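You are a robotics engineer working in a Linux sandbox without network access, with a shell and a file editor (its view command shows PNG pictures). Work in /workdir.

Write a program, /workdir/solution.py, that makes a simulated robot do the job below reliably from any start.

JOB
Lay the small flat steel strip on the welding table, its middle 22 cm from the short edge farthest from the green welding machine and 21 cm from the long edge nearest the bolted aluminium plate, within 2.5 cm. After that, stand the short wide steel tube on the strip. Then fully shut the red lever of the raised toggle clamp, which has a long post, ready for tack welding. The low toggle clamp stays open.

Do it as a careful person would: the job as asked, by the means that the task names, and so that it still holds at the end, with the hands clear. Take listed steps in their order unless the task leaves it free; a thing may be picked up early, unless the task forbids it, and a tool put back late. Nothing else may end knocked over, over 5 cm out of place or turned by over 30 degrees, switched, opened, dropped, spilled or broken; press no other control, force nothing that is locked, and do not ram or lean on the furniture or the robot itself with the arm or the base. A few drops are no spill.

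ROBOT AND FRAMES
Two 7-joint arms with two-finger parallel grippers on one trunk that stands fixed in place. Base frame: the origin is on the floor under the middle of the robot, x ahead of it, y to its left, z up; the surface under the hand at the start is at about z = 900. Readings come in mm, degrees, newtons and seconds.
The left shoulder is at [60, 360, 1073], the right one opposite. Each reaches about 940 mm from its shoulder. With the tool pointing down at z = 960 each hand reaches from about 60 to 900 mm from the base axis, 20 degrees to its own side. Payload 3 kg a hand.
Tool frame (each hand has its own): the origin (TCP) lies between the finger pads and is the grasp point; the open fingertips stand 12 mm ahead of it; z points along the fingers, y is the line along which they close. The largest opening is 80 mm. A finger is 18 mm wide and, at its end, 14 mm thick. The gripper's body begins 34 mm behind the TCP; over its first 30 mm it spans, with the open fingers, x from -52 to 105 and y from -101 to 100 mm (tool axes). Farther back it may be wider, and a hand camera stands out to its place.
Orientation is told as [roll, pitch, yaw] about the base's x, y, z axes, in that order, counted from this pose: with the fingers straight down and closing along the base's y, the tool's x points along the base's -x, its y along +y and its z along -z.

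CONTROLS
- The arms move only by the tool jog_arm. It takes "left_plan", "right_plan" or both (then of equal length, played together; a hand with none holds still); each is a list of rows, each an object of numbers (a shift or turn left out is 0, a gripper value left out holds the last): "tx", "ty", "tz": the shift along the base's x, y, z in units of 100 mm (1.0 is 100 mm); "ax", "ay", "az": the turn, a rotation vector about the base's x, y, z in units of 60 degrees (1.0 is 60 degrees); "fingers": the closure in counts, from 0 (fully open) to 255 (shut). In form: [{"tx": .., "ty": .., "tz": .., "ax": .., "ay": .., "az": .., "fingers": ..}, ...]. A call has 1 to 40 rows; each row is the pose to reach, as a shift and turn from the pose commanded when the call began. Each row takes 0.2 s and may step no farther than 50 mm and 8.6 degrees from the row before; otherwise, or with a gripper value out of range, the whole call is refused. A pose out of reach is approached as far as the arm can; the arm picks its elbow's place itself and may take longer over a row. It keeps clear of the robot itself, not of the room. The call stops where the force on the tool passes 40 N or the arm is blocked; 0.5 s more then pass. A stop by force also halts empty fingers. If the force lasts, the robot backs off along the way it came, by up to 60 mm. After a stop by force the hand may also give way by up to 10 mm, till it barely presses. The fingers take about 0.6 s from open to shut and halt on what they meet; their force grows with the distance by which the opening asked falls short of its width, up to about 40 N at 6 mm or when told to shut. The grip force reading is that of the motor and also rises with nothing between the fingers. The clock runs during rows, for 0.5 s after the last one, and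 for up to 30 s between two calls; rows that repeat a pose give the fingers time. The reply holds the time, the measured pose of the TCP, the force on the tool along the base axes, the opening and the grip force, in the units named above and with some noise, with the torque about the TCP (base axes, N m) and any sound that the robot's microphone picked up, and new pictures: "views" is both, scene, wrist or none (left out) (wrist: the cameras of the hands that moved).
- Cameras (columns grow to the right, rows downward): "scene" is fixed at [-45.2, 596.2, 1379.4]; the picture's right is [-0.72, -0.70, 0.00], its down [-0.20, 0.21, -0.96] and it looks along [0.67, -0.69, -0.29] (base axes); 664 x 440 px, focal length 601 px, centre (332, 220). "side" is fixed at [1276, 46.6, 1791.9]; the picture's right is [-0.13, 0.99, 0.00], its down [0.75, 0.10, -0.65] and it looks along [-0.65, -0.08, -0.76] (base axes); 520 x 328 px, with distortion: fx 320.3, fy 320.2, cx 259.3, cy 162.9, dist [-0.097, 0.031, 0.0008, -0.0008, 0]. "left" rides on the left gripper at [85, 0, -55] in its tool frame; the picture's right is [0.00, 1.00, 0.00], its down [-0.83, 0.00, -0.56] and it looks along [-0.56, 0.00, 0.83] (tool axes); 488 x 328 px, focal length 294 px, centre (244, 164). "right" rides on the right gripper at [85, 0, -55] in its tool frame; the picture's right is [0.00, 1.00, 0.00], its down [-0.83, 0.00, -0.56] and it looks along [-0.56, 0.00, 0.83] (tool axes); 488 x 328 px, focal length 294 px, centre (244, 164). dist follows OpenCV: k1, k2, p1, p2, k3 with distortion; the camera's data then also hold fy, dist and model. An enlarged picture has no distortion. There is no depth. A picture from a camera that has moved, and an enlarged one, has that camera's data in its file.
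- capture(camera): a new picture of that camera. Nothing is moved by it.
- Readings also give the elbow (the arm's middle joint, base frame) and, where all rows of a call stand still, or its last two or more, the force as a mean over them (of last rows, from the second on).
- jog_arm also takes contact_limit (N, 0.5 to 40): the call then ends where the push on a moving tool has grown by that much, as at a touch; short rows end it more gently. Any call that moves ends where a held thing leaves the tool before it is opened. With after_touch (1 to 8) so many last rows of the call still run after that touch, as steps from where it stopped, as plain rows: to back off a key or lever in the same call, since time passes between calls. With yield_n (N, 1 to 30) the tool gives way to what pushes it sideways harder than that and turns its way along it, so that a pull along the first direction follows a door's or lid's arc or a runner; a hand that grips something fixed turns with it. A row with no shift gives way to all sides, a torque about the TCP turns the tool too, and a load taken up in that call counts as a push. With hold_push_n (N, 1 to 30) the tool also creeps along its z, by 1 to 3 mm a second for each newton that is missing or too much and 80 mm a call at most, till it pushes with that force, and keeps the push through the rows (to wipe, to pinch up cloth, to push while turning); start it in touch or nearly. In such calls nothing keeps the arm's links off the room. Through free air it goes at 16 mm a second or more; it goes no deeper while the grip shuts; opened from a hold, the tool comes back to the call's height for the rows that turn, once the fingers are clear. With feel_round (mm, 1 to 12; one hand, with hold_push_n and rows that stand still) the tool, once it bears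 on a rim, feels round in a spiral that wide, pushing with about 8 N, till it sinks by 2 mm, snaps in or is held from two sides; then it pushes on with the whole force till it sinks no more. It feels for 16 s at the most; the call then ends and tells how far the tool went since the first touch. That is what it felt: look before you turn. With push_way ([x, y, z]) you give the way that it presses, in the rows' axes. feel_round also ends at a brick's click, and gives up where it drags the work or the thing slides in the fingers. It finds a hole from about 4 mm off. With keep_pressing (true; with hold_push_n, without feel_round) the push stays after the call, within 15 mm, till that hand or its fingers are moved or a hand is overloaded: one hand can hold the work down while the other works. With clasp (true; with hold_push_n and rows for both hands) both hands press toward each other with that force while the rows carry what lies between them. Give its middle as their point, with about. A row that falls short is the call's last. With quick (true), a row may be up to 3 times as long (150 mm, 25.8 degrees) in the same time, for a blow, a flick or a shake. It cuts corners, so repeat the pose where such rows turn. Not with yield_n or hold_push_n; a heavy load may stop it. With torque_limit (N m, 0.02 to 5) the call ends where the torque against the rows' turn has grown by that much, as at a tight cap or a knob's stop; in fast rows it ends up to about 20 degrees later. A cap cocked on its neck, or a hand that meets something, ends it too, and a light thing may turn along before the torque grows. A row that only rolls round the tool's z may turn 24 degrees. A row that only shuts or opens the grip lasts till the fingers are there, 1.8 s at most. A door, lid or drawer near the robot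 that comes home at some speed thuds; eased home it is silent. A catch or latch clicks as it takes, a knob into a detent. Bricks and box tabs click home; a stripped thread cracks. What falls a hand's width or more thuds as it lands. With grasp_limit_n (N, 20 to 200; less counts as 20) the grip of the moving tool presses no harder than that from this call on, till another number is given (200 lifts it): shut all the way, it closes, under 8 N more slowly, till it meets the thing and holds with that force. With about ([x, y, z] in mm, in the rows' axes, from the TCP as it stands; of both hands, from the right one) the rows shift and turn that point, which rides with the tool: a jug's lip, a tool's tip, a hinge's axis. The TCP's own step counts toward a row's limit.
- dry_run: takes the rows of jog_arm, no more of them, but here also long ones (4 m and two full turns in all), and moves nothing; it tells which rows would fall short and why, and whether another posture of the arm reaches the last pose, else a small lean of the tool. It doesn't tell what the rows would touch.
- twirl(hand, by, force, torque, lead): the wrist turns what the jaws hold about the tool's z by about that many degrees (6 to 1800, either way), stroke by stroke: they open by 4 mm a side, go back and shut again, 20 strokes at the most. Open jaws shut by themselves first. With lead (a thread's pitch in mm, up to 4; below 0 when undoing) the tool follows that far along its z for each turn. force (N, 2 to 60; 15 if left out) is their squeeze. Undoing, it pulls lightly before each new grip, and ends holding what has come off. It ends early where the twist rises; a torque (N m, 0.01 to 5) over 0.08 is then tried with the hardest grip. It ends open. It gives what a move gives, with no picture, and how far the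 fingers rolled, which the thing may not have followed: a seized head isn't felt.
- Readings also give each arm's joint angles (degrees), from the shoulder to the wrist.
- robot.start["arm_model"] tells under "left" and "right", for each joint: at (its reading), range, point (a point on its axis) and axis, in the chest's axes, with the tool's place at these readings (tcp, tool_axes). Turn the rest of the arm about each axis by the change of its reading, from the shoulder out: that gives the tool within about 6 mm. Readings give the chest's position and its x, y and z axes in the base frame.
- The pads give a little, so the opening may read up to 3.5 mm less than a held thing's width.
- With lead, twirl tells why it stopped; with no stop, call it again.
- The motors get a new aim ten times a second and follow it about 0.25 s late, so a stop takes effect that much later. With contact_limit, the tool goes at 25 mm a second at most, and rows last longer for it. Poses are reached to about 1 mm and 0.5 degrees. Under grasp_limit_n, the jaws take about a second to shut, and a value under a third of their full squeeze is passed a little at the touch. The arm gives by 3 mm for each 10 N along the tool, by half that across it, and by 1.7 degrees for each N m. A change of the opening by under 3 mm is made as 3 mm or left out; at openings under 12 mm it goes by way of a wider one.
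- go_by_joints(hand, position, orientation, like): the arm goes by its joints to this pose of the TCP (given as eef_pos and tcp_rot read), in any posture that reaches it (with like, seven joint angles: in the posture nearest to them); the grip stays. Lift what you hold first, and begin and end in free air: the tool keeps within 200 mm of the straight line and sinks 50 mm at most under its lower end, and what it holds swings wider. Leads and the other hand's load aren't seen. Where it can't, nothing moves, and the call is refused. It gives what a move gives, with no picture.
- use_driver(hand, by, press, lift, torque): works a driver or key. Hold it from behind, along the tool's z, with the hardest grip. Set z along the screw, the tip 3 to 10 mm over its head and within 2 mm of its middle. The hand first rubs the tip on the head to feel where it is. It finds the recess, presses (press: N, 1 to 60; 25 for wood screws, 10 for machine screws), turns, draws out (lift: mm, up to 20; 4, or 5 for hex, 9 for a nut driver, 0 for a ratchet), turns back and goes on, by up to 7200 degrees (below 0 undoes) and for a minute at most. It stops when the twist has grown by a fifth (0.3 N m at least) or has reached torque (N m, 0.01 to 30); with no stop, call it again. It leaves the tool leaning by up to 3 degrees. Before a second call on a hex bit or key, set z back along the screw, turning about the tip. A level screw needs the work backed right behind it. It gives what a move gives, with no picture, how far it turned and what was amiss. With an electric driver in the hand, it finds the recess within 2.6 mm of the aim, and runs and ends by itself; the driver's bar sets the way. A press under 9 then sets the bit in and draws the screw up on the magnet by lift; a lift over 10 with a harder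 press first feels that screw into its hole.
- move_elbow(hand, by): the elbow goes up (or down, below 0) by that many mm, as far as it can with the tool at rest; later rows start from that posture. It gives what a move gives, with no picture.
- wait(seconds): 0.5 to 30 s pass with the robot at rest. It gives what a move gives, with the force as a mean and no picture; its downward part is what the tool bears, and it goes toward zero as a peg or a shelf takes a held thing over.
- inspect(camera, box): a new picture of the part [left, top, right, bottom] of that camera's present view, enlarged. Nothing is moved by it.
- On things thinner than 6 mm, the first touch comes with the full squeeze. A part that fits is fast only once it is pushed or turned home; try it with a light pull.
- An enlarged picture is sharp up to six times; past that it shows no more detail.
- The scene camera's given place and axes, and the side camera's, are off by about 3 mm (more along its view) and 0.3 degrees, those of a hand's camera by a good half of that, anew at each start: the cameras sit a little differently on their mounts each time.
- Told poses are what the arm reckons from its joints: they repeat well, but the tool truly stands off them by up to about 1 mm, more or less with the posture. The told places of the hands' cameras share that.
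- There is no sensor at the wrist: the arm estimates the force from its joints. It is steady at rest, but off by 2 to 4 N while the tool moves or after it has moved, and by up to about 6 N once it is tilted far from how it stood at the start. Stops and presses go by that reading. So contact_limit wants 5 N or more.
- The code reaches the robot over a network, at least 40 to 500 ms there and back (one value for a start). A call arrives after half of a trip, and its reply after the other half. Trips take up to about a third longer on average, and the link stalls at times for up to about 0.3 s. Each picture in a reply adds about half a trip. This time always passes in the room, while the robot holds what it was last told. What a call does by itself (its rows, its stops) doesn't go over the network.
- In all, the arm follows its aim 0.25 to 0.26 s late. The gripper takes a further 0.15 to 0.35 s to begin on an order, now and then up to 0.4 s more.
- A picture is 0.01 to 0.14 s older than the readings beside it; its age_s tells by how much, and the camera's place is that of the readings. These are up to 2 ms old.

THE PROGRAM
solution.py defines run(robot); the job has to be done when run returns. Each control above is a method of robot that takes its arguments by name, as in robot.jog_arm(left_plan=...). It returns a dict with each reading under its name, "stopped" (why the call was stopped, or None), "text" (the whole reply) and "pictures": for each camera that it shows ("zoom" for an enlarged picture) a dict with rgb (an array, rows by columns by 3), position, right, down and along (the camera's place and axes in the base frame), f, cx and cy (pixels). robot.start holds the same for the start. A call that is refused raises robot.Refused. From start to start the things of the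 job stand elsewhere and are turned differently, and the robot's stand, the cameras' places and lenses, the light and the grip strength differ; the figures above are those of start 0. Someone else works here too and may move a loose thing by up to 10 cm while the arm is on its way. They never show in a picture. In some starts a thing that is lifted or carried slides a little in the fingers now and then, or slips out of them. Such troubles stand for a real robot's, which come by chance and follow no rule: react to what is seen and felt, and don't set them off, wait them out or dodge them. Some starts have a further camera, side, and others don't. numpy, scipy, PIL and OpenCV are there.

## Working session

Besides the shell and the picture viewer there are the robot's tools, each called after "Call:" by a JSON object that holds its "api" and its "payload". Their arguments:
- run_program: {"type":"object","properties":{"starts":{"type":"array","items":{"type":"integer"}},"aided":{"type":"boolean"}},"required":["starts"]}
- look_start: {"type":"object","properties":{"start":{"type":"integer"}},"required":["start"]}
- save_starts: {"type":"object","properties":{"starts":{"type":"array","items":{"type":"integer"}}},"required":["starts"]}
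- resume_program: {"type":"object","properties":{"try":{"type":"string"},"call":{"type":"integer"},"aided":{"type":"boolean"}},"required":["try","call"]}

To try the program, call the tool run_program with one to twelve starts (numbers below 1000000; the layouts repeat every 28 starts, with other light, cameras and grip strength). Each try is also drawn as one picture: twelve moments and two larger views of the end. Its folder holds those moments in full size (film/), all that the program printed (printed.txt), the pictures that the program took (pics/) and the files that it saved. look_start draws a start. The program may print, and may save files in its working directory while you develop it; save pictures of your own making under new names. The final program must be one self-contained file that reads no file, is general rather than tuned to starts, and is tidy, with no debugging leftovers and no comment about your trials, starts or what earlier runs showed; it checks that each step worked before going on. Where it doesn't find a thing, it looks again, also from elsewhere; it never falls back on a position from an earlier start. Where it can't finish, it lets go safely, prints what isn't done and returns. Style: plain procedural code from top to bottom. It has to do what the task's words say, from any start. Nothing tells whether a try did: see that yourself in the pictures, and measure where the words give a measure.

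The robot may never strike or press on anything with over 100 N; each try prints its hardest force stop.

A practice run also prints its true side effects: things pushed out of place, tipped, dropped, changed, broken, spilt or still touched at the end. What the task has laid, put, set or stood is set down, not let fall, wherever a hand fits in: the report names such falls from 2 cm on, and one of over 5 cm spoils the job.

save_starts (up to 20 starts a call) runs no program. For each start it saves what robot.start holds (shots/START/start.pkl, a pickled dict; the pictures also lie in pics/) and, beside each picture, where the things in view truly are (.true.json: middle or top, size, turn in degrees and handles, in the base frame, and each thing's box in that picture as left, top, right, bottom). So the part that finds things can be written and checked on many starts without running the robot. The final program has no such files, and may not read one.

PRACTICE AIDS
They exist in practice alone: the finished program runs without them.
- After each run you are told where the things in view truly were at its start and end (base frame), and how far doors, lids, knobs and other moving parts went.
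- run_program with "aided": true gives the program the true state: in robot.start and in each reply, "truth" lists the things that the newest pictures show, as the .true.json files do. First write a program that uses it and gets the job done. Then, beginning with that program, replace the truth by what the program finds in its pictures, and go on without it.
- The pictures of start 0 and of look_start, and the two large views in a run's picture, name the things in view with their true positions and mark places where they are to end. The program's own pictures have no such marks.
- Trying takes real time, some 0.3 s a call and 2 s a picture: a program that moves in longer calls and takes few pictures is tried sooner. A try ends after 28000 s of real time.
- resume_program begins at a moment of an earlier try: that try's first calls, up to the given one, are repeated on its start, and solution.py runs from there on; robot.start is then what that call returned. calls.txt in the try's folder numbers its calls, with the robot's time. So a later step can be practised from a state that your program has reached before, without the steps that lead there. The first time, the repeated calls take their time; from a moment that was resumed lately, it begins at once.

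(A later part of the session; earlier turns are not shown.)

Call:
{"api": "run_program", "payload": {"starts": [651868,700898,358182,273456,650031,718634,746580,599331,142238,920919]}}

```text
start 651868: the program ran to its end; ended at 193 s after 75 calls; force stops 0; side effects: none; picture: runs/026_start651868/film.png
truly, at the start (base frame, mm): steel coupon middle [604.0, -51.0, 903.0], turned -180.0 degrees; welding table rear corner top [650.0, -60.0, 900.0], turned 90.0 degrees; tube offcut middle [960.0, -194.0, 915.0], turned -149.0 degrees; raised bench clamp lever middle [556.0, 156.0, 1080.0], turned to 0.7 degrees (shut 118.0, open 0.0); raised bench clamp arm middle [588.0, 94.0, 1049.0], turned to 0.5 degrees (shut 0.0, open 43.0); low bench clamp lever middle [661.0, 150.0, 1033.0], turned to 0.3 degrees (shut 104.0, open 0.0); raised bench clamp pad middle [628.0, 16.0, 1074.0], turned to -0.0 degrees (shut -25.0, open 35.0); raised bench clamp middle [538.0, 191.0, 935.0], turned 117.0 degrees; low bench clamp arm middle [698.0, 80.0, 986.0], turned to 0.1 degrees (shut 0.0, open 28.0); low bench clamp middle [639.0, 190.0, 911.0], turned 118.0 degrees; black pointer cone middle [497.0, -153.0, 928.0], turned 90.0 degrees
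truly, at the end (base frame, mm): steel coupon middle [646.0, 0.0, 903.0], turned 169.0 degrees; welding table rear corner top [650.0, -60.0, 900.0], turned 90.0 degrees; tube offcut middle [647.0, 1.0, 921.0], turned -89.0 degrees; raised bench clamp lever middle [536.0, 194.0, 1012.0], turned to 118.2 degrees (shut 118.0, open 0.0)
truly, parts that move: raised bench clamp lever turns from 118 (shut) to 0 (open) degrees: 0.7 at the start, 0.7 to 118.2 on the way, 118.2 at the end; raised bench clamp arm turns from 0 (shut) to 43 (open) degrees: 0.5 at the start, 0.5 to 42.4 on the way, 42.3 at the end; low bench clamp lever turns from 104 (shut) to 0 (open) degrees: 0.3 at the start, 0.3 to 0.3 on the way, 0.3 at the end; raised bench clamp pad turns from -25 (shut) to 35 (open) degrees: -0 at the start, -0 to -0 on the way, 0 at the end; low bench clamp arm turns from 0 (shut) to 28 (open) degrees: 0.1 at the start, 0.1 to 0.1 on the way, 0.1 at the end; low bench clamp pad turns from -25 (shut) to 35 (open) degrees: -0 at the start, -0 to -0 on the way, -0 at the end; emergency stop button slides from 0 (shut) to 5 (open) mm: 0 at the start, 0 to 0 on the way, 0 at the end; torch trigger turns from 0 (shut) to 9 (open) degrees: -0 at the start, -0 to -0 on the way, -0 at the end

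start 700898: the program ran to its end; ended at 206 s after 77 calls; force stops 0; side effects: none; picture: runs/026_start700898/film.png
truly, at the start (base frame, mm): steel coupon middle [543.0, -43.0, 903.0], turned 180.0 degrees; welding table rear corner top [600.0, -110.0, 900.0], turned 90.0 degrees; tube offcut middle [972.0, -307.0, 915.0], turned 100.0 degrees; raised bench clamp lever middle [506.0, 106.0, 1080.0], turned to 0.7 degrees (shut 118.0, open 0.0); raised bench clamp pad middle [578.0, -34.0, 1074.0], turned to -0.0 degrees (shut -25.0, open 35.0); low bench clamp lever middle [611.0, 100.0, 1033.0], turned to 0.3 degrees (shut 104.0, open 0.0); raised bench clamp arm middle [538.0, 44.0, 1049.0], turned to 0.5 degrees (shut 0.0, open 43.0); raised bench clamp middle [488.0, 141.0, 935.0], turned 117.0 degrees; low bench clamp pad middle [691.0, -51.0, 988.0], turned to -0.0 degrees (shut -25.0, open 35.0); low bench clamp middle [589.0, 140.0, 911.0], turned 118.0 degrees; low bench clamp arm middle [648.0, 30.0, 986.0], turned to 0.1 degrees (shut 0.0, open 28.0); black pointer cone middle [447.0, -337.0, 928.0], turned 90.0 degrees; long stop pin middle [563.0, 189.0, 873.0], turned -90.0 degrees; long stop pin middle [665.0, 189.0, 873.0], turned -90.0 degrees
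truly, at the end (base frame, mm): steel coupon middle [596.0, -51.0, 903.0], turned 171.0 degrees; welding table rear corner top [600.0, -110.0, 900.0], turned 90.0 degrees; tube offcut middle [596.0, -51.0, 921.0], turned 172.0 degrees; raised bench clamp lever middle [486.0, 144.0, 1012.0], turned to 118.2 degrees (shut 118.0, open 0.0); black pointer cone middle [447.0, -337.0, 928.0], turned 90.0 degrees
truly, parts that move: raised bench clamp lever turns from 118 (shut) to 0 (open) degrees: 0.7 at the start, 0.7 to 118.2 on the way, 118.2 at the end; raised bench clamp pad turns from -25 (shut) to 35 (open) degrees: -0 at the start, -0 to -0 on the way, 0 at the end; low bench clamp lever turns from 104 (shut) to 0 (open) degrees: 0.3 at the start, 0.3 to 0.3 on the way, 0.3 at the end; raised bench clamp arm turns from 0 (shut) to 43 (open) degrees: 0.5 at the start, 0.5 to 42.4 on the way, 42.3 at the end; low bench clamp pad turns from -25 (shut) to 35 (open) degrees: -0 at the start, -0 to -0 on the way, -0 at the end; low bench clamp arm turns from 0 (shut) to 28 (open) degrees: 0.1 at the start, 0.1 to 0.1 on the way, 0.1 at the end; emergency stop button slides from 0 (shut) to 5 (open) mm: 0 at the start, 0 to 0 on the way, 0 at the end; torch trigger turns from 0 (shut) to 9 (open) degrees: -0 at the start, -0 to -0 on the way, -0 at the end

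start 358182: the program ran to its end; ended at 170 s after 77 calls; force stops 0; side effects: none; picture: runs/026_start358182/film.png
truly, at the start (base frame, mm): steel coupon middle [650.0, -48.0, 903.0], turned 180.0 degrees; welding table rear corner top [650.0, -60.0, 900.0], turned 90.0 degrees; tube offcut middle [852.0, -98.0, 915.0], turned -38.0 degrees; raised bench clamp lever middle [556.0, 156.0, 1080.0], turned to 0.7 degrees (shut 118.0, open 0.0); low bench clamp lever middle [661.0, 150.0, 1033.0], turned to 0.3 degrees (shut 104.0, open 0.0); raised bench clamp arm middle [588.0, 94.0, 1049.0], turned to 0.5 degrees (shut 0.0, open 43.0); raised bench clamp pad middle [628.0, 16.0, 1074.0], turned to -0.0 degrees (shut -25.0, open 35.0); raised bench clamp middle [538.0, 191.0, 935.0], turned 117.0 degrees; low bench clamp arm middle [698.0, 80.0, 986.0], turned to 0.1 degrees (shut 0.0, open 28.0); low bench clamp middle [639.0, 190.0, 911.0], turned 118.0 degrees; black pointer cone middle [473.0, -272.0, 928.0], turned 90.0 degrees; long stop pin middle [613.0, 239.0, 873.0], turned -90.0 degrees; long stop pin middle [715.0, 239.0, 873.0], turned -90.0 degrees; low bench clamp pad middle [741.0, -1.0, 988.0], turned to -0.0 degrees (shut -25.0, open 35.0)
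truly, at the end (base frame, mm): steel coupon middle [646.0, 0.0, 903.0], turned 172.0 degrees; welding table rear corner top [650.0, -60.0, 900.0], turned 90.0 degrees; tube offcut middle [646.0, 0.0, 921.0], turned -35.0 degrees; raised bench clamp lever middle [536.0, 194.0, 1012.0], turned to 118.2 degrees (shut 118.0, open 0.0); black pointer cone middle [473.0, -272.0, 928.0], turned 90.0 degrees
truly, parts that move: raised bench clamp lever turns from 118 (shut) to 0 (open) degrees: 0.7 at the start, 0.7 to 118.2 on the way, 118.2 at the end; low bench clamp lever turns from 104 (shut) to 0 (open) degrees: 0.3 at the start, 0.3 to 0.3 on the way, 0.3 at the end; raised bench clamp arm turns from 0 (shut) to 43 (open) degrees: 0.5 at the start, 0.5 to 42.4 on the way, 42.3 at the end; raised bench clamp pad turns from -25 (shut) to 35 (open) degrees: -0 at the start, -0 to -0 on the way, 0 at the end; low bench clamp arm turns from 0 (shut) to 28 (open) degrees: 0.1 at the start, 0.1 to 0.1 on the way, 0.1 at the end; low bench clamp pad turns from -25 (shut) to 35 (open) degrees: -0 at the start, -0 to -0 on the way, -0 at the end; emergency stop button slides from 0 (shut) to 5 (open) mm: 0 at the start, 0 to 0 on the way, 0 at the end; torch trigger turns from 0 (shut) to 9 (open) degrees: -0 at the start, -0 to -0 on the way, -0 at the end

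start 273456: the program ran to its end; ended at 179 s after 77 calls; force stops 0; side effects: none; picture: runs/026_start273456/film.png
truly, at the start (base frame, mm): steel coupon middle [574.0, 22.0, 903.0], turned 180.0 degrees; welding table rear corner top [650.0, -60.0, 900.0], turned 90.0 degrees; tube offcut middle [859.0, -225.0, 915.0], turned -108.0 degrees; raised bench clamp lever middle [556.0, 156.0, 1080.0], turned to 0.7 degrees (shut 118.0, open 0.0); raised bench clamp pad middle [628.0, 16.0, 1074.0], turned to -0.0 degrees (shut -25.0, open 35.0); raised bench clamp arm middle [588.0, 94.0, 1049.0], turned to 0.5 degrees (shut 0.0, open 43.0); low bench clamp lever middle [661.0, 150.0, 1033.0], turned to 0.3 degrees (shut 104.0, open 0.0); raised bench clamp middle [538.0, 191.0, 935.0], turned 117.0 degrees; low bench clamp pad middle [741.0, -1.0, 988.0], turned to -0.0 degrees (shut -25.0, open 35.0); low bench clamp arm middle [698.0, 80.0, 986.0], turned to 0.1 degrees (shut 0.0, open 28.0)
truly, at the end (base frame, mm): steel coupon middle [646.0, -1.0, 903.0], turned 170.0 degrees; welding table rear corner top [650.0, -60.0, 900.0], turned 90.0 degrees; tube offcut middle [647.0, -3.0, 921.0], turned -12.0 degrees; raised bench clamp lever middle [536.0, 194.0, 1012.0], turned to 118.2 degrees (shut 118.0, open 0.0); black pointer cone middle [470.0, -277.0, 928.0], turned 90.0 degrees
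truly, parts that move: raised bench clamp lever turns from 118 (shut) to 0 (open) degrees: 0.7 at the start, 0.7 to 118.2 on the way, 118.2 at the end; raised bench clamp pad turns from -25 (shut) to 35 (open) degrees: -0 at the start, -0 to -0 on the way, 0 at the end; raised bench clamp arm turns from 0 (shut) to 43 (open) degrees: 0.5 at the start, 0.5 to 42.4 on the way, 42.3 at the end; low bench clamp lever turns from 104 (shut) to 0 (open) degrees: 0.3 at the start, 0.3 to 0.3 on the way, 0.3 at the end; low bench clamp pad turns from -25 (shut) to 35 (open) degrees: -0 at the start, -0 to -0 on the way, -0 at the end; low bench clamp arm turns from 0 (shut) to 28 (open) degrees: 0.1 at the start, 0.1 to 0.1 on the way, 0.1 at the end; emergency stop button slides from 0 (shut) to 5 (open) mm: 0 at the start, 0 to 0 on the way, 0 at the end; torch trigger turns from 0 (shut) to 9 (open) degrees: -0 at the start, -0 to -0 on the way, -0 at the end

start 650031: the program ran to its end; ended at 178 s after 77 calls; force stops 0; side effects: none; picture: runs/026_start650031/film.png
truly, at the start (base frame, mm): steel coupon middle [557.0, -209.0, 903.0], turned -180.0 degrees; welding table rear corner top [650.0, -160.0, 900.0], turned 90.0 degrees; tube offcut middle [910.0, -273.0, 915.0], turned 94.0 degrees; raised bench clamp lever middle [556.0, 57.0, 1080.0], turned to 0.7 degrees (shut 118.0, open 0.0); raised bench clamp arm middle [588.0, -6.0, 1049.0], turned to 0.5 degrees (shut 0.0, open 43.0); raised bench clamp pad middle [628.0, -84.0, 1074.0], turned to -0.0 degrees (shut -25.0, open 35.0); low bench clamp lever middle [661.0, 50.0, 1033.0], turned to 0.3 degrees (shut 104.0, open 0.0); raised bench clamp middle [538.0, 91.0, 935.0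], turned 117.0 degrees; black pointer cone middle [497.0, -367.0, 928.0], turned 90.0 degrees; low bench clamp arm middle [698.0, -20.0, 986.0], turned to 0.1 degrees (shut 0.0, open 28.0); low bench clamp middle [639.0, 90.0, 911.0], turned 118.0 degrees; low bench clamp pad middle [741.0, -101.0, 988.0], turned to -0.0 degrees (shut -25.0, open 35.0)
truly, at the end (base frame, mm): steel coupon middle [648.0, -101.0, 903.0], turned 177.0 degrees; welding table rear corner top [650.0, -160.0, 900.0], turned 90.0 degrees; tube offcut middle [649.0, -103.0, 921.0], turned 113.0 degrees; raised bench clamp lever middle [536.0, 94.0, 1012.0], turned to 118.2 degrees (shut 118.0, open 0.0); black pointer cone middle [497.0, -367.0, 928.0], turned 90.0 degrees
truly, parts that move: raised bench clamp lever turns from 118 (shut) to 0 (open) degrees: 0.7 at the start, 0.7 to 118.2 on the way, 118.2 at the end; raised bench clamp arm turns from 0 (shut) to 43 (open) degrees: 0.5 at the start, 0.5 to 42.4 on the way, 42.3 at the end; raised bench clamp pad turns from -25 (shut) to 35 (open) degrees: -0 at the start, -0 to -0 on the way, 0 at the end; low bench clamp lever turns from 104 (shut) to 0 (open) degrees: 0.3 at the start, 0.3 to 0.3 on the way, 0.3 at the end; low bench clamp arm turns from 0 (shut) to 28 (open) degrees: 0.1 at the start, 0.1 to 0.1 on the way, 0.1 at the end; low bench clamp pad turns from -25 (shut) to 35 (open) degrees: -0 at the start, -0 to -0 on the way, -0 at the end; emergency stop button slides from 0 (shut) to 5 (open) mm: 0 at the start, 0 to 0 on the way, 0 at the end; torch trigger turns from 0 (shut) to 9 (open) degrees: -0 at the start, -0 to -0 on the way, -0 at the end

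start 718634: the program ran to its end; ended at 214 s after 77 calls; force stops 0; side effects: none; picture: runs/026_start718634/film.png
truly, at the start (base frame, mm): steel coupon middle [747.0, -127.0, 903.0], turned -180.0 degrees; welding table rear corner top [600.0, -160.0, 900.0], turned 90.0 degrees; tube offcut middle [786.0, -248.0, 915.0], turned 60.0 degrees; raised bench clamp lever middle [506.0, 56.0, 1080.0], turned to 0.7 degrees (shut 118.0, open 0.0); low bench clamp lever middle [611.0, 50.0, 1033.0], turned to 0.3 degrees (shut 104.0, open 0.0); raised bench clamp arm middle [538.0, -6.0, 1049.0], turned to 0.5 degrees (shut 0.0, open 43.0); raised bench clamp middle [488.0, 91.0, 935.0], turned 117.0 degrees; raised bench clamp pad middle [578.0, -84.0, 1074.0], turned to -0.0 degrees (shut -25.0, open 35.0); low bench clamp middle [589.0, 90.0, 911.0], turned 118.0 degrees; low bench clamp arm middle [648.0, -20.0, 986.0], turned to 0.1 degrees (shut 0.0, open 28.0); long stop pin middle [563.0, 139.0, 873.0], turned -90.0 degrees; long stop pin middle [665.0, 139.0, 873.0], turned -90.0 degrees; black pointer cone middle [447.0, -250.0, 928.0], turned 90.0 degrees
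truly, at the end (base frame, mm): steel coupon middle [597.0, -100.0, 903.0], turned 176.0 degrees; welding table rear corner top [600.0, -160.0, 900.0], turned 90.0 degrees; tube offcut middle [597.0, -101.0, 921.0], turned 116.0 degrees; raised bench clamp lever middle [486.0, 94.0, 1012.0], turned to 118.2 degrees (shut 118.0, open 0.0); black pointer cone middle [447.0, -250.0, 928.0], turned 90.0 degrees
truly, parts that move: raised bench clamp lever turns from 118 (shut) to 0 (open) degrees: 0.7 at the start, 0.7 to 118.2 on the way, 118.2 at the end; low bench clamp lever turns from 104 (shut) to 0 (open) degrees: 0.3 at the start, 0.3 to 0.3 on the way, 0.3 at the end; raised bench clamp arm turns from 0 (shut) to 43 (open) degrees: 0.5 at the start, 0.5 to 42.4 on the way, 42.3 at the end; raised bench clamp pad turns from -25 (shut) to 35 (open) degrees: -0 at the start, -0 to -0 on the way, 0 at the end; low bench clamp arm turns from 0 (shut) to 28 (open) degrees: 0.1 at the start, 0.1 to 0.1 on the way, 0.1 at the end; low bench clamp pad turns from -25 (shut) to 35 (open) degrees: -0 at the start, -0 to -0 on the way, -0 at the end; emergency stop button slides from 0 (shut) to 5 (open) mm: 0 at the start, 0 to 0 on the way, 0 at the end; torch trigger turns from 0 (shut) to 9 (open) degrees: -0 at the start, -0 to -0 on the way, -0 at the end

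start 746580: the program ran to its end; ended at 190 s after 81 calls; force stops 0; side effects: none; picture: runs/026_start746580/film.png
truly, at the start (base frame, mm): steel coupon middle [534.0, -83.0, 903.0], turned -180.0 degrees; welding table rear corner top [650.0, -110.0, 900.0], turned 90.0 degrees; tube offcut middle [887.0, -198.0, 915.0], turned -103.0 degrees; raised bench clamp lever middle [556.0, 106.0, 1080.0], turned to 0.7 degrees (shut 118.0, open 0.0); low bench clamp lever middle [661.0, 100.0, 1033.0], turned to 0.3 degrees (shut 104.0, open 0.0); raised bench clamp pad middle [628.0, -34.0, 1074.0], turned to -0.0 degrees (shut -25.0, open 35.0); raised bench clamp arm middle [588.0, 44.0, 1049.0], turned to 0.5 degrees (shut 0.0, open 43.0); raised bench clamp middle [538.0, 141.0, 935.0], turned 117.0 degrees; low bench clamp middle [639.0, 140.0, 911.0], turned 118.0 degrees; low bench clamp arm middle [698.0, 30.0, 986.0], turned to 0.1 degrees (shut 0.0, open 28.0); long stop pin middle [613.0, 189.0, 873.0], turned -90.0 degrees; black pointer cone middle [497.0, -237.0, 928.0], turned 90.0 degrees; long stop pin middle [715.0, 189.0, 873.0], turned -90.0 degrees
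truly, at the end (base frame, mm): steel coupon middle [647.0, -50.0, 903.0], turned 175.0 degrees; welding table rear corner top [650.0, -110.0, 900.0], turned 90.0 degrees; tube offcut middle [647.0, -51.0, 921.0], turned -100.0 degrees; raised bench clamp lever middle [536.0, 144.0, 1012.0], turned to 118.2 degrees (shut 118.0, open 0.0); black pointer cone middle [497.0, -237.0, 928.0], turned 90.0 degrees
truly, parts that move: raised bench clamp lever turns from 118 (shut) to 0 (open) degrees: 0.7 at the start, 0.7 to 118.2 on the way, 118.2 at the end; low bench clamp lever turns from 104 (shut) to 0 (open) degrees: 0.3 at the start, 0.3 to 0.3 on the way, 0.3 at the end; raised bench clamp pad turns from -25 (shut) to 35 (open) degrees: -0 at the start, -0 to -0 on the way, 0 at the end; raised bench clamp arm turns from 0 (shut) to 43 (open) degrees: 0.5 at the start, 0.5 to 42.4 on the way, 42.3 at the end; low bench clamp arm turns from 0 (shut) to 28 (open) degrees: 0.1 at the start, 0.1 to 0.1 on the way, 0.1 at the end; low bench clamp pad turns from -25 (shut) to 35 (open) degrees: -0 at the start, -0 to -0 on the way, -0 at the end; emergency stop button slides from 0 (shut) to 5 (open) mm: 0 at the start, 0 to 0 on the way, 0 at the end; torch trigger turns from 0 (shut) to 9 (open) degrees: -0 at the start, -0 to -0 on the way, -0 at the end

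start 599331: the program ran to its end; ended at 173 s after 75 calls; force stops 0; side effects: none; picture: runs/026_start599331/film.png
truly, at the start (base frame, mm): steel coupon middle [680.0, -111.0, 903.0], turned -180.0 degrees; welding table rear corner top [650.0, -60.0, 900.0], turned 90.0 degrees; tube offcut middle [865.0, -234.0, 915.0], turned -85.0 degrees; raised bench clamp lever middle [556.0, 157.0, 1080.0], turned to 0.7 degrees (shut 118.0, open 0.0); raised bench clamp pad middle [628.0, 16.0, 1074.0], turned to -0.0 degrees (shut -25.0, open 35.0); raised bench clamp arm middle [588.0, 94.0, 1049.0], turned to 0.5 degrees (shut 0.0, open 43.0); low bench clamp lever middle [661.0, 150.0, 1033.0], turned to 0.3 degrees (shut 104.0, open 0.0); black pointer cone middle [497.0, -165.0, 928.0], turned 90.0 degrees; low bench clamp pad middle [741.0, -1.0, 988.0], turned to -0.0 degrees (shut -25.0, open 35.0); raised bench clamp middle [538.0, 191.0, 935.0], turned 117.0 degrees; low bench clamp arm middle [698.0, 80.0, 986.0], turned to 0.1 degrees (shut 0.0, open 28.0); low bench clamp middle [639.0, 190.0, 911.0], turned 118.0 degrees
truly, at the end (base frame, mm): steel coupon middle [645.0, 0.0, 903.0], turned 177.0 degrees; welding table rear corner top [650.0, -60.0, 900.0], turned 90.0 degrees; tube offcut middle [645.0, -2.0, 921.0], turned -85.0 degrees; raised bench clamp lever middle [536.0, 194.0, 1012.0], turned to 118.2 degrees (shut 118.0, open 0.0)
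truly, parts that move: raised bench clamp lever turns from 118 (shut) to 0 (open) degrees: 0.7 at the start, 0.7 to 118.2 on the way, 118.2 at the end; raised bench clamp pad turns from -25 (shut) to 35 (open) degrees: -0 at the start, -0 to -0 on the way, 0 at the end; raised bench clamp arm turns from 0 (shut) to 43 (open) degrees: 0.5 at the start, 0.5 to 42.4 on the way, 42.3 at the end; low bench clamp lever turns from 104 (shut) to 0 (open) degrees: 0.3 at the start, 0.3 to 0.3 on the way, 0.3 at the end; low bench clamp pad turns from -25 (shut) to 35 (open) degrees: -0 at the start, -0 to -0 on the way, -0 at the end; low bench clamp arm turns from 0 (shut) to 28 (open) degrees: 0.1 at the start, 0.1 to 0.1 on the way, 0.1 at the end; emergency stop button slides from 0 (shut) to 5 (open) mm: 0 at the start, 0 to 0 on the way, 0 at the end; torch trigger turns from 0 (shut) to 9 (open) degrees: -0 at the start, -0 to -0 on the way, -0 at the end

start 142238: the program ran to its end; ended at 188 s after 79 calls; force stops 0; side effects: none; picture: runs/026_start142238/film.png
truly, at the start (base frame, mm): steel coupon middle [788.0, -98.0, 903.0], turned -180.0 degrees; welding table rear corner top [650.0, -110.0, 900.0], turned 90.0 degrees; tube offcut middle [860.0, -278.0, 915.0], turned 170.0 degrees; raised bench clamp lever middle [556.0, 106.0, 1080.0], turned to 0.7 degrees (shut 118.0, open 0.0); raised bench clamp arm middle [588.0, 44.0, 1049.0], turned to 0.5 degrees (shut 0.0, open 43.0); low bench clamp lever middle [661.0, 100.0, 1033.0], turned to 0.3 degrees (shut 104.0, open 0.0); raised bench clamp pad middle [628.0, -34.0, 1074.0], turned to -0.0 degrees (shut -25.0, open 35.0); raised bench clamp middle [538.0, 141.0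, 935.0], turned 117.0 degrees; low bench clamp arm middle [698.0, 30.0, 986.0], turned to 0.1 degrees (shut 0.0, open 28.0); black pointer cone middle [471.0, -322.0, 928.0], turned 90.0 degrees; low bench clamp middle [639.0, 140.0, 911.0], turned 118.0 degrees; low bench clamp pad middle [741.0, -51.0, 988.0], turned to -0.0 degrees (shut -25.0, open 35.0); long stop pin middle [613.0, 189.0, 873.0], turned -90.0 degrees
truly, at the end (base frame, mm): steel coupon middle [646.0, -50.0, 903.0], turned 171.0 degrees; welding table rear corner top [650.0, -110.0, 900.0], turned 90.0 degrees; tube offcut middle [646.0, -51.0, 921.0], turned 162.0 degrees; raised bench clamp lever middle [536.0, 144.0, 1012.0], turned to 118.2 degrees (shut 118.0, open 0.0); black pointer cone middle [471.0, -322.0, 928.0], turned 90.0 degrees
truly, parts that move: raised bench clamp lever turns from 118 (shut) to 0 (open) degrees: 0.7 at the start, 0.7 to 118.2 on the way, 118.2 at the end; raised bench clamp arm turns from 0 (shut) to 43 (open) degrees: 0.5 at the start, 0.5 to 42.4 on the way, 42.3 at the end; low bench clamp lever turns from 104 (shut) to 0 (open) degrees: 0.3 at the start, 0.3 to 0.3 on the way, 0.3 at the end; raised bench clamp pad turns from -25 (shut) to 35 (open) degrees: -0 at the start, -0 to -0 on the way, 0 at the end; low bench clamp arm turns from 0 (shut) to 28 (open) degrees: 0.1 at the start, 0.1 to 0.1 on the way, 0.1 at the end; low bench clamp pad turns from -25 (shut) to 35 (open) degrees: -0 at the start, -0 to -0 on the way, -0 at the end; emergency stop button slides from 0 (shut) to 5 (open) mm: 0 at the start, 0 to 0 on the way, 0 at the end; torch trigger turns from 0 (shut) to 9 (open) degrees: -0 at the start, -0 to -0 on the way, -0 at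 the end

start 920919: the program ran to its end; ended at 192 s after 77 calls; force stops 0; side effects: none; picture: runs/026_start920919/film.png
truly, at the start (base frame, mm): steel coupon middle [629.0, -183.0, 903.0], turned -180.0 degrees; welding table rear corner top [600.0, -110.0, 900.0], turned 90.0 degrees; tube offcut middle [868.0, -299.0, 915.0], turned -7.0 degrees; raised bench clamp lever middle [506.0, 106.0, 1080.0], turned to 0.7 degrees (shut 118.0, open 0.0); raised bench clamp pad middle [578.0, -34.0, 1074.0], turned to -0.0 degrees (shut -25.0, open 35.0); raised bench clamp arm middle [538.0, 44.0, 1049.0], turned to 0.5 degrees (shut 0.0, open 43.0); low bench clamp lever middle [611.0, 100.0, 1033.0], turned to 0.3 degrees (shut 104.0, open 0.0); black pointer cone middle [447.0, -214.0, 928.0], turned 90.0 degrees; raised bench clamp middle [488.0, 141.0, 935.0], turned 117.0 degrees; low bench clamp pad middle [691.0, -51.0, 988.0], turned to -0.0 degrees (shut -25.0, open 35.0); low bench clamp arm middle [648.0, 30.0, 986.0], turned to 0.1 degrees (shut 0.0, open 28.0); low bench clamp middle [589.0, 140.0, 911.0], turned 118.0 degrees
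truly, at the end (base frame, mm): steel coupon middle [596.0, -51.0, 903.0], turned 175.0 degrees; welding table rear corner top [600.0, -110.0, 900.0], turned 90.0 degrees; tube offcut middle [598.0, -48.0, 921.0], turned 4.0 degrees; raised bench clamp lever middle [486.0, 144.0, 1012.0], turned to 118.2 degrees (shut 118.0, open 0.0)
truly, parts that move: raised bench clamp lever turns from 118 (shut) to 0 (open) degrees: 0.7 at the start, 0.7 to 118.2 on the way, 118.2 at the end; raised bench clamp pad turns from -25 (shut) to 35 (open) degrees: -0 at the start, -0 to -0 on the way, 0 at the end; raised bench clamp arm turns from 0 (shut) to 43 (open) degrees: 0.5 at the start, 0.5 to 42.4 on the way, 42.3 at the end; low bench clamp lever turns from 104 (shut) to 0 (open) degrees: 0.3 at the start, 0.3 to 0.3 on the way, 0.3 at the end; low bench clamp pad turns from -25 (shut) to 35 (open) degrees: -0 at the start, -0 to -0 on the way, -0 at the end; low bench clamp arm turns from 0 (shut) to 28 (open) degrees: 0.1 at the start, 0.1 to 0.1 on the way, 0.1 at the end; emergency stop button slides from 0 (shut) to 5 (open) mm: 0 at the start, 0 to 0 on the way, 0 at the end; torch trigger turns from 0 (shut) to 9 (open) degrees: -0 at the start, -0 to -0 on the way, -0 at the end
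```

```bash
cd /workdir/runs; cat 02[56]_*/printed.txt | wc -c; cmp ../solution.py 026_start920919/solution.py && echo same; python - <<'EOF'
import glob
for d in sorted(glob.glob('02[56]_*')):
    L=[l.split() for l in open(d+'/calls.txt') if l.strip()]
    s='';n=0
    for l in L:
        if l[-1]=='capture': s+=f'{n}c '; n=0
        else: n+=1
    print(d[9:],'L%d'%(int(d[9:])%28),len(L),' '.join(s.split()[12:]))
EOF
python - <<'EOF'
import glob,cv2,numpy as np
ims=[]
for d,a,b in (('025_start408205',12,21),('025_start894693',14,20),('025_start371888',12,18)):
    fs=[f for f in sorted(glob.glob(f'/workdir/runs/{d}/pics/*.png')) if '/000_' not in f]
    for k,f in list(enumerate(fs))[a:b]:
        im=cv2.resize(cv2.imread(f),(305,205)); cv2.putText(im,f'{d[9:]} {k}',(4,16),0,.55,(0,255,0),2); ims.append(im)
ims+= [np.zeros_like(ims[0])]*(-len(ims)%3)
cv2.imwrite('/workdir/view/a.png',np.vstack([np.hstack(ims[i:i+3]) for i in range(0,len(ims),3)]))
EOF
```

```text
0
same
245561 L1 95 4c 13c 4c 12c 4c 12c 10c 1c
317191 L7 115 2c 13c 5c 12c 4c 12c 5c 12c 12c 1c
321038 L18 97 4c 13c 4c 12c 4c 12c 12c 1c
360664 L24 95 2c 13c 4c 12c 4c 12c 12c 1c
371888 L20 94 4c 13c 4c 13c 2c 12c 10c 1c
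408205 L21 107 1c 2c 13c 4c 12c 3c 1c 1c 1c 4c 12c 12c 1c
439029 L17 95 1c 2c 13c 4c 12c 2c 12c 12c 1c
576965 L25 79 4c 13c 4c 12c 12c 1c
873184 L4 79 4c 13c 4c 12c 12c 1c
894693 L9 104 2c 13c 4c 3c 1c 4c 12c 4c 12c 10c 1c
142238 L26 79 1c 2c 13c 4c 12c 12c 1c
273456 L8 77 1c 4c 13c 2c 12c 10c 1c
358182 L6 77 2c 13c 4c 12c 12c 1c
599331 L19 75 2c 13c 4c 12c 10c 1c
650031 L11 77 1c 2c 13c 4c 12c 10c 1c
651868 L0 75 2c 13c 2c 12c 12c 1c
700898 L2 77 4c 13c 2c 12c 12c 1c
718634 L14 77 4c 13c 2c 12c 12c 1c
746580 L16 81 1c 4c 13c 4c 12c 12c 1c
920919 L27 77 2c 13c 4c 12c 12c 1c
```

View /workdir/view/a.png

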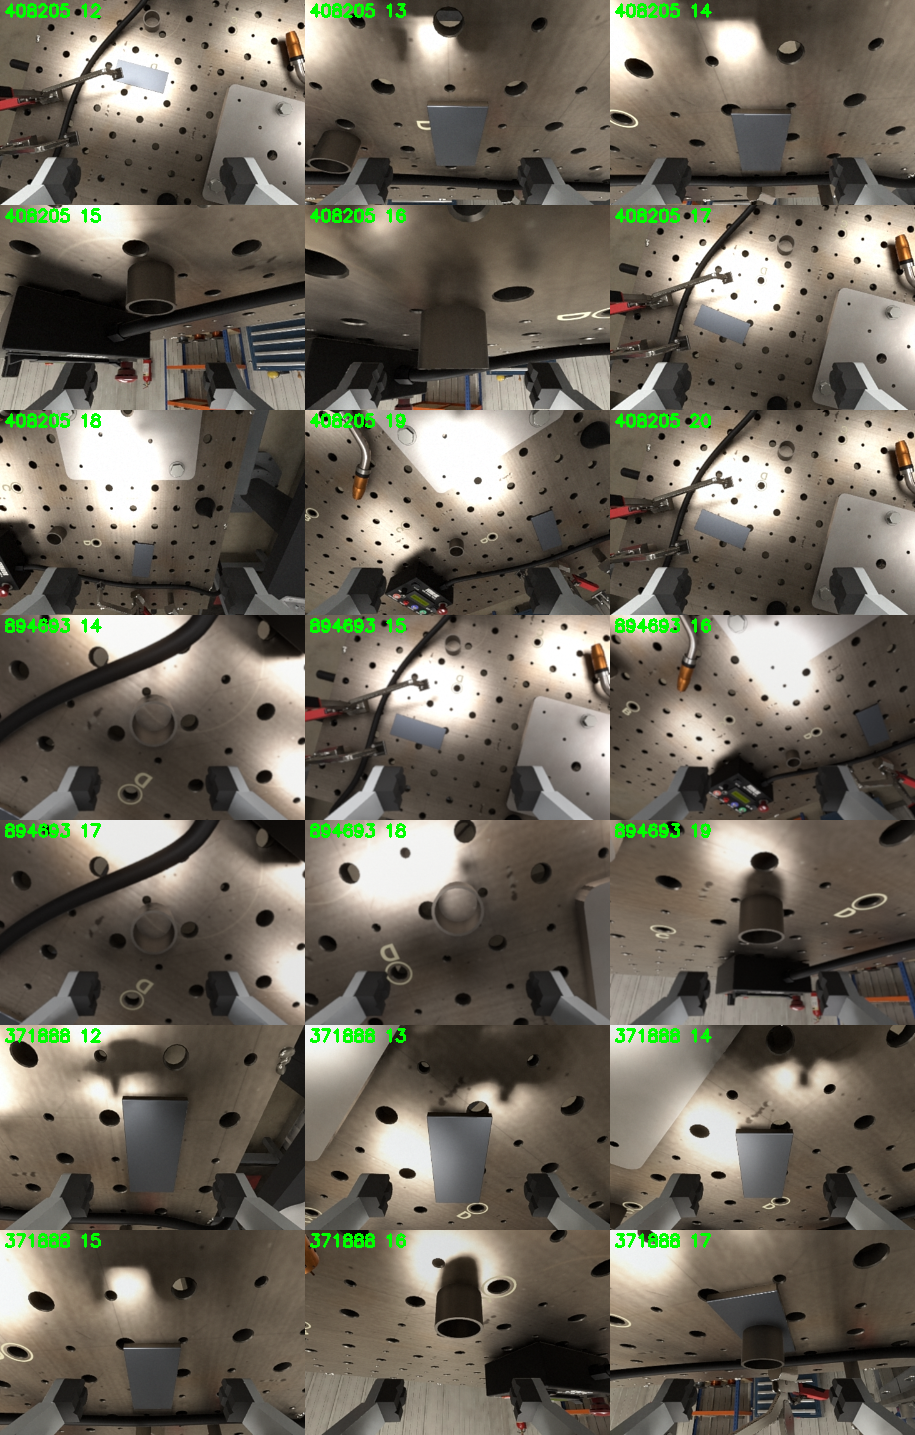

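View /workdir/runs/026_start920919/film.png

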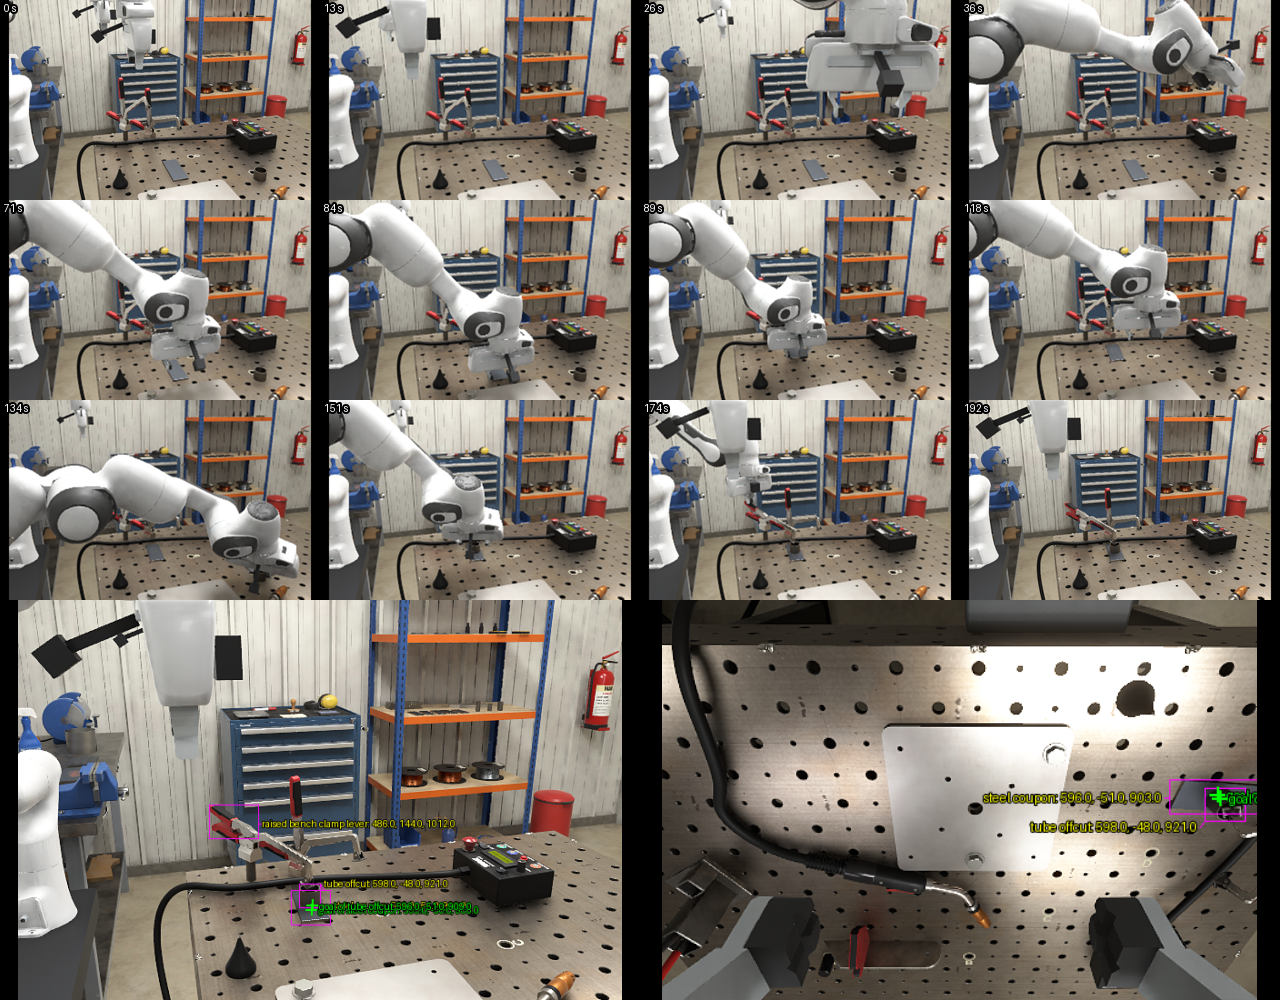

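```bash
cd /workdir && wc -l solution.py && cmp solution.py dev/final_v2.py && echo same && python3 -m py_compile solution.py && echo compiles && grep -nE "open\(|truth|pickle|imwrite|\.save\(|np\.load" solution.py; grep -nE "^(import|from) " solution.py; sed -n 1,30p solution.py
```

```text
1100 solution.py
same
compiles
6:import cv2
7:import numpy as np
8:from scipy import ndimage, optimize
9:from scipy.spatial.transform import Rotation
"""Lay the steel strip on the welding table, stand the tube on it and shut the raised clamp.

Lengths are in mm and angles in degrees, in the base frame. A hand's pose is (x, y, z, yaw, pitch):
the jaws always close along a level line, and a positive pitch points the fingers toward the yaw.
"""
import cv2
import numpy as np
from scipy import ndimage, optimize
from scipy.spatial.transform import Rotation

GOAL_FROM_LONG_EDGE = 210.0
GOAL_FROM_SHORT_EDGE = 220.0
NOMINAL_TABLE_HEIGHT = 900.0
HOLE_PITCH = 50.8
STRIP_LENGTH, STRIP_WIDTH, STRIP_HEIGHT = 120.0, 50.0, 6.0
TUBE_RADIUS, TUBE_BORE, TUBE_HEIGHT = 19.0, 16.0, 30.0
FINGERS_DOWN = np.diag([-1.0, 1.0, -1.0])
UP = np.array([0.0, 0.0, 1.0])
CELL = 4.0
RANDOM = np.random.default_rng(0)


def heading(yaw):
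    """The level unit vector, or vectors, at this yaw."""
    return np.stack(np.broadcast_arrays(np.cos(np.radians(yaw)), np.sin(np.radians(yaw)), 0.0), -1)


def bearing(vector):
    return np.degrees(np.arctan2(vector[..., 1], vector[..., 0]))
```

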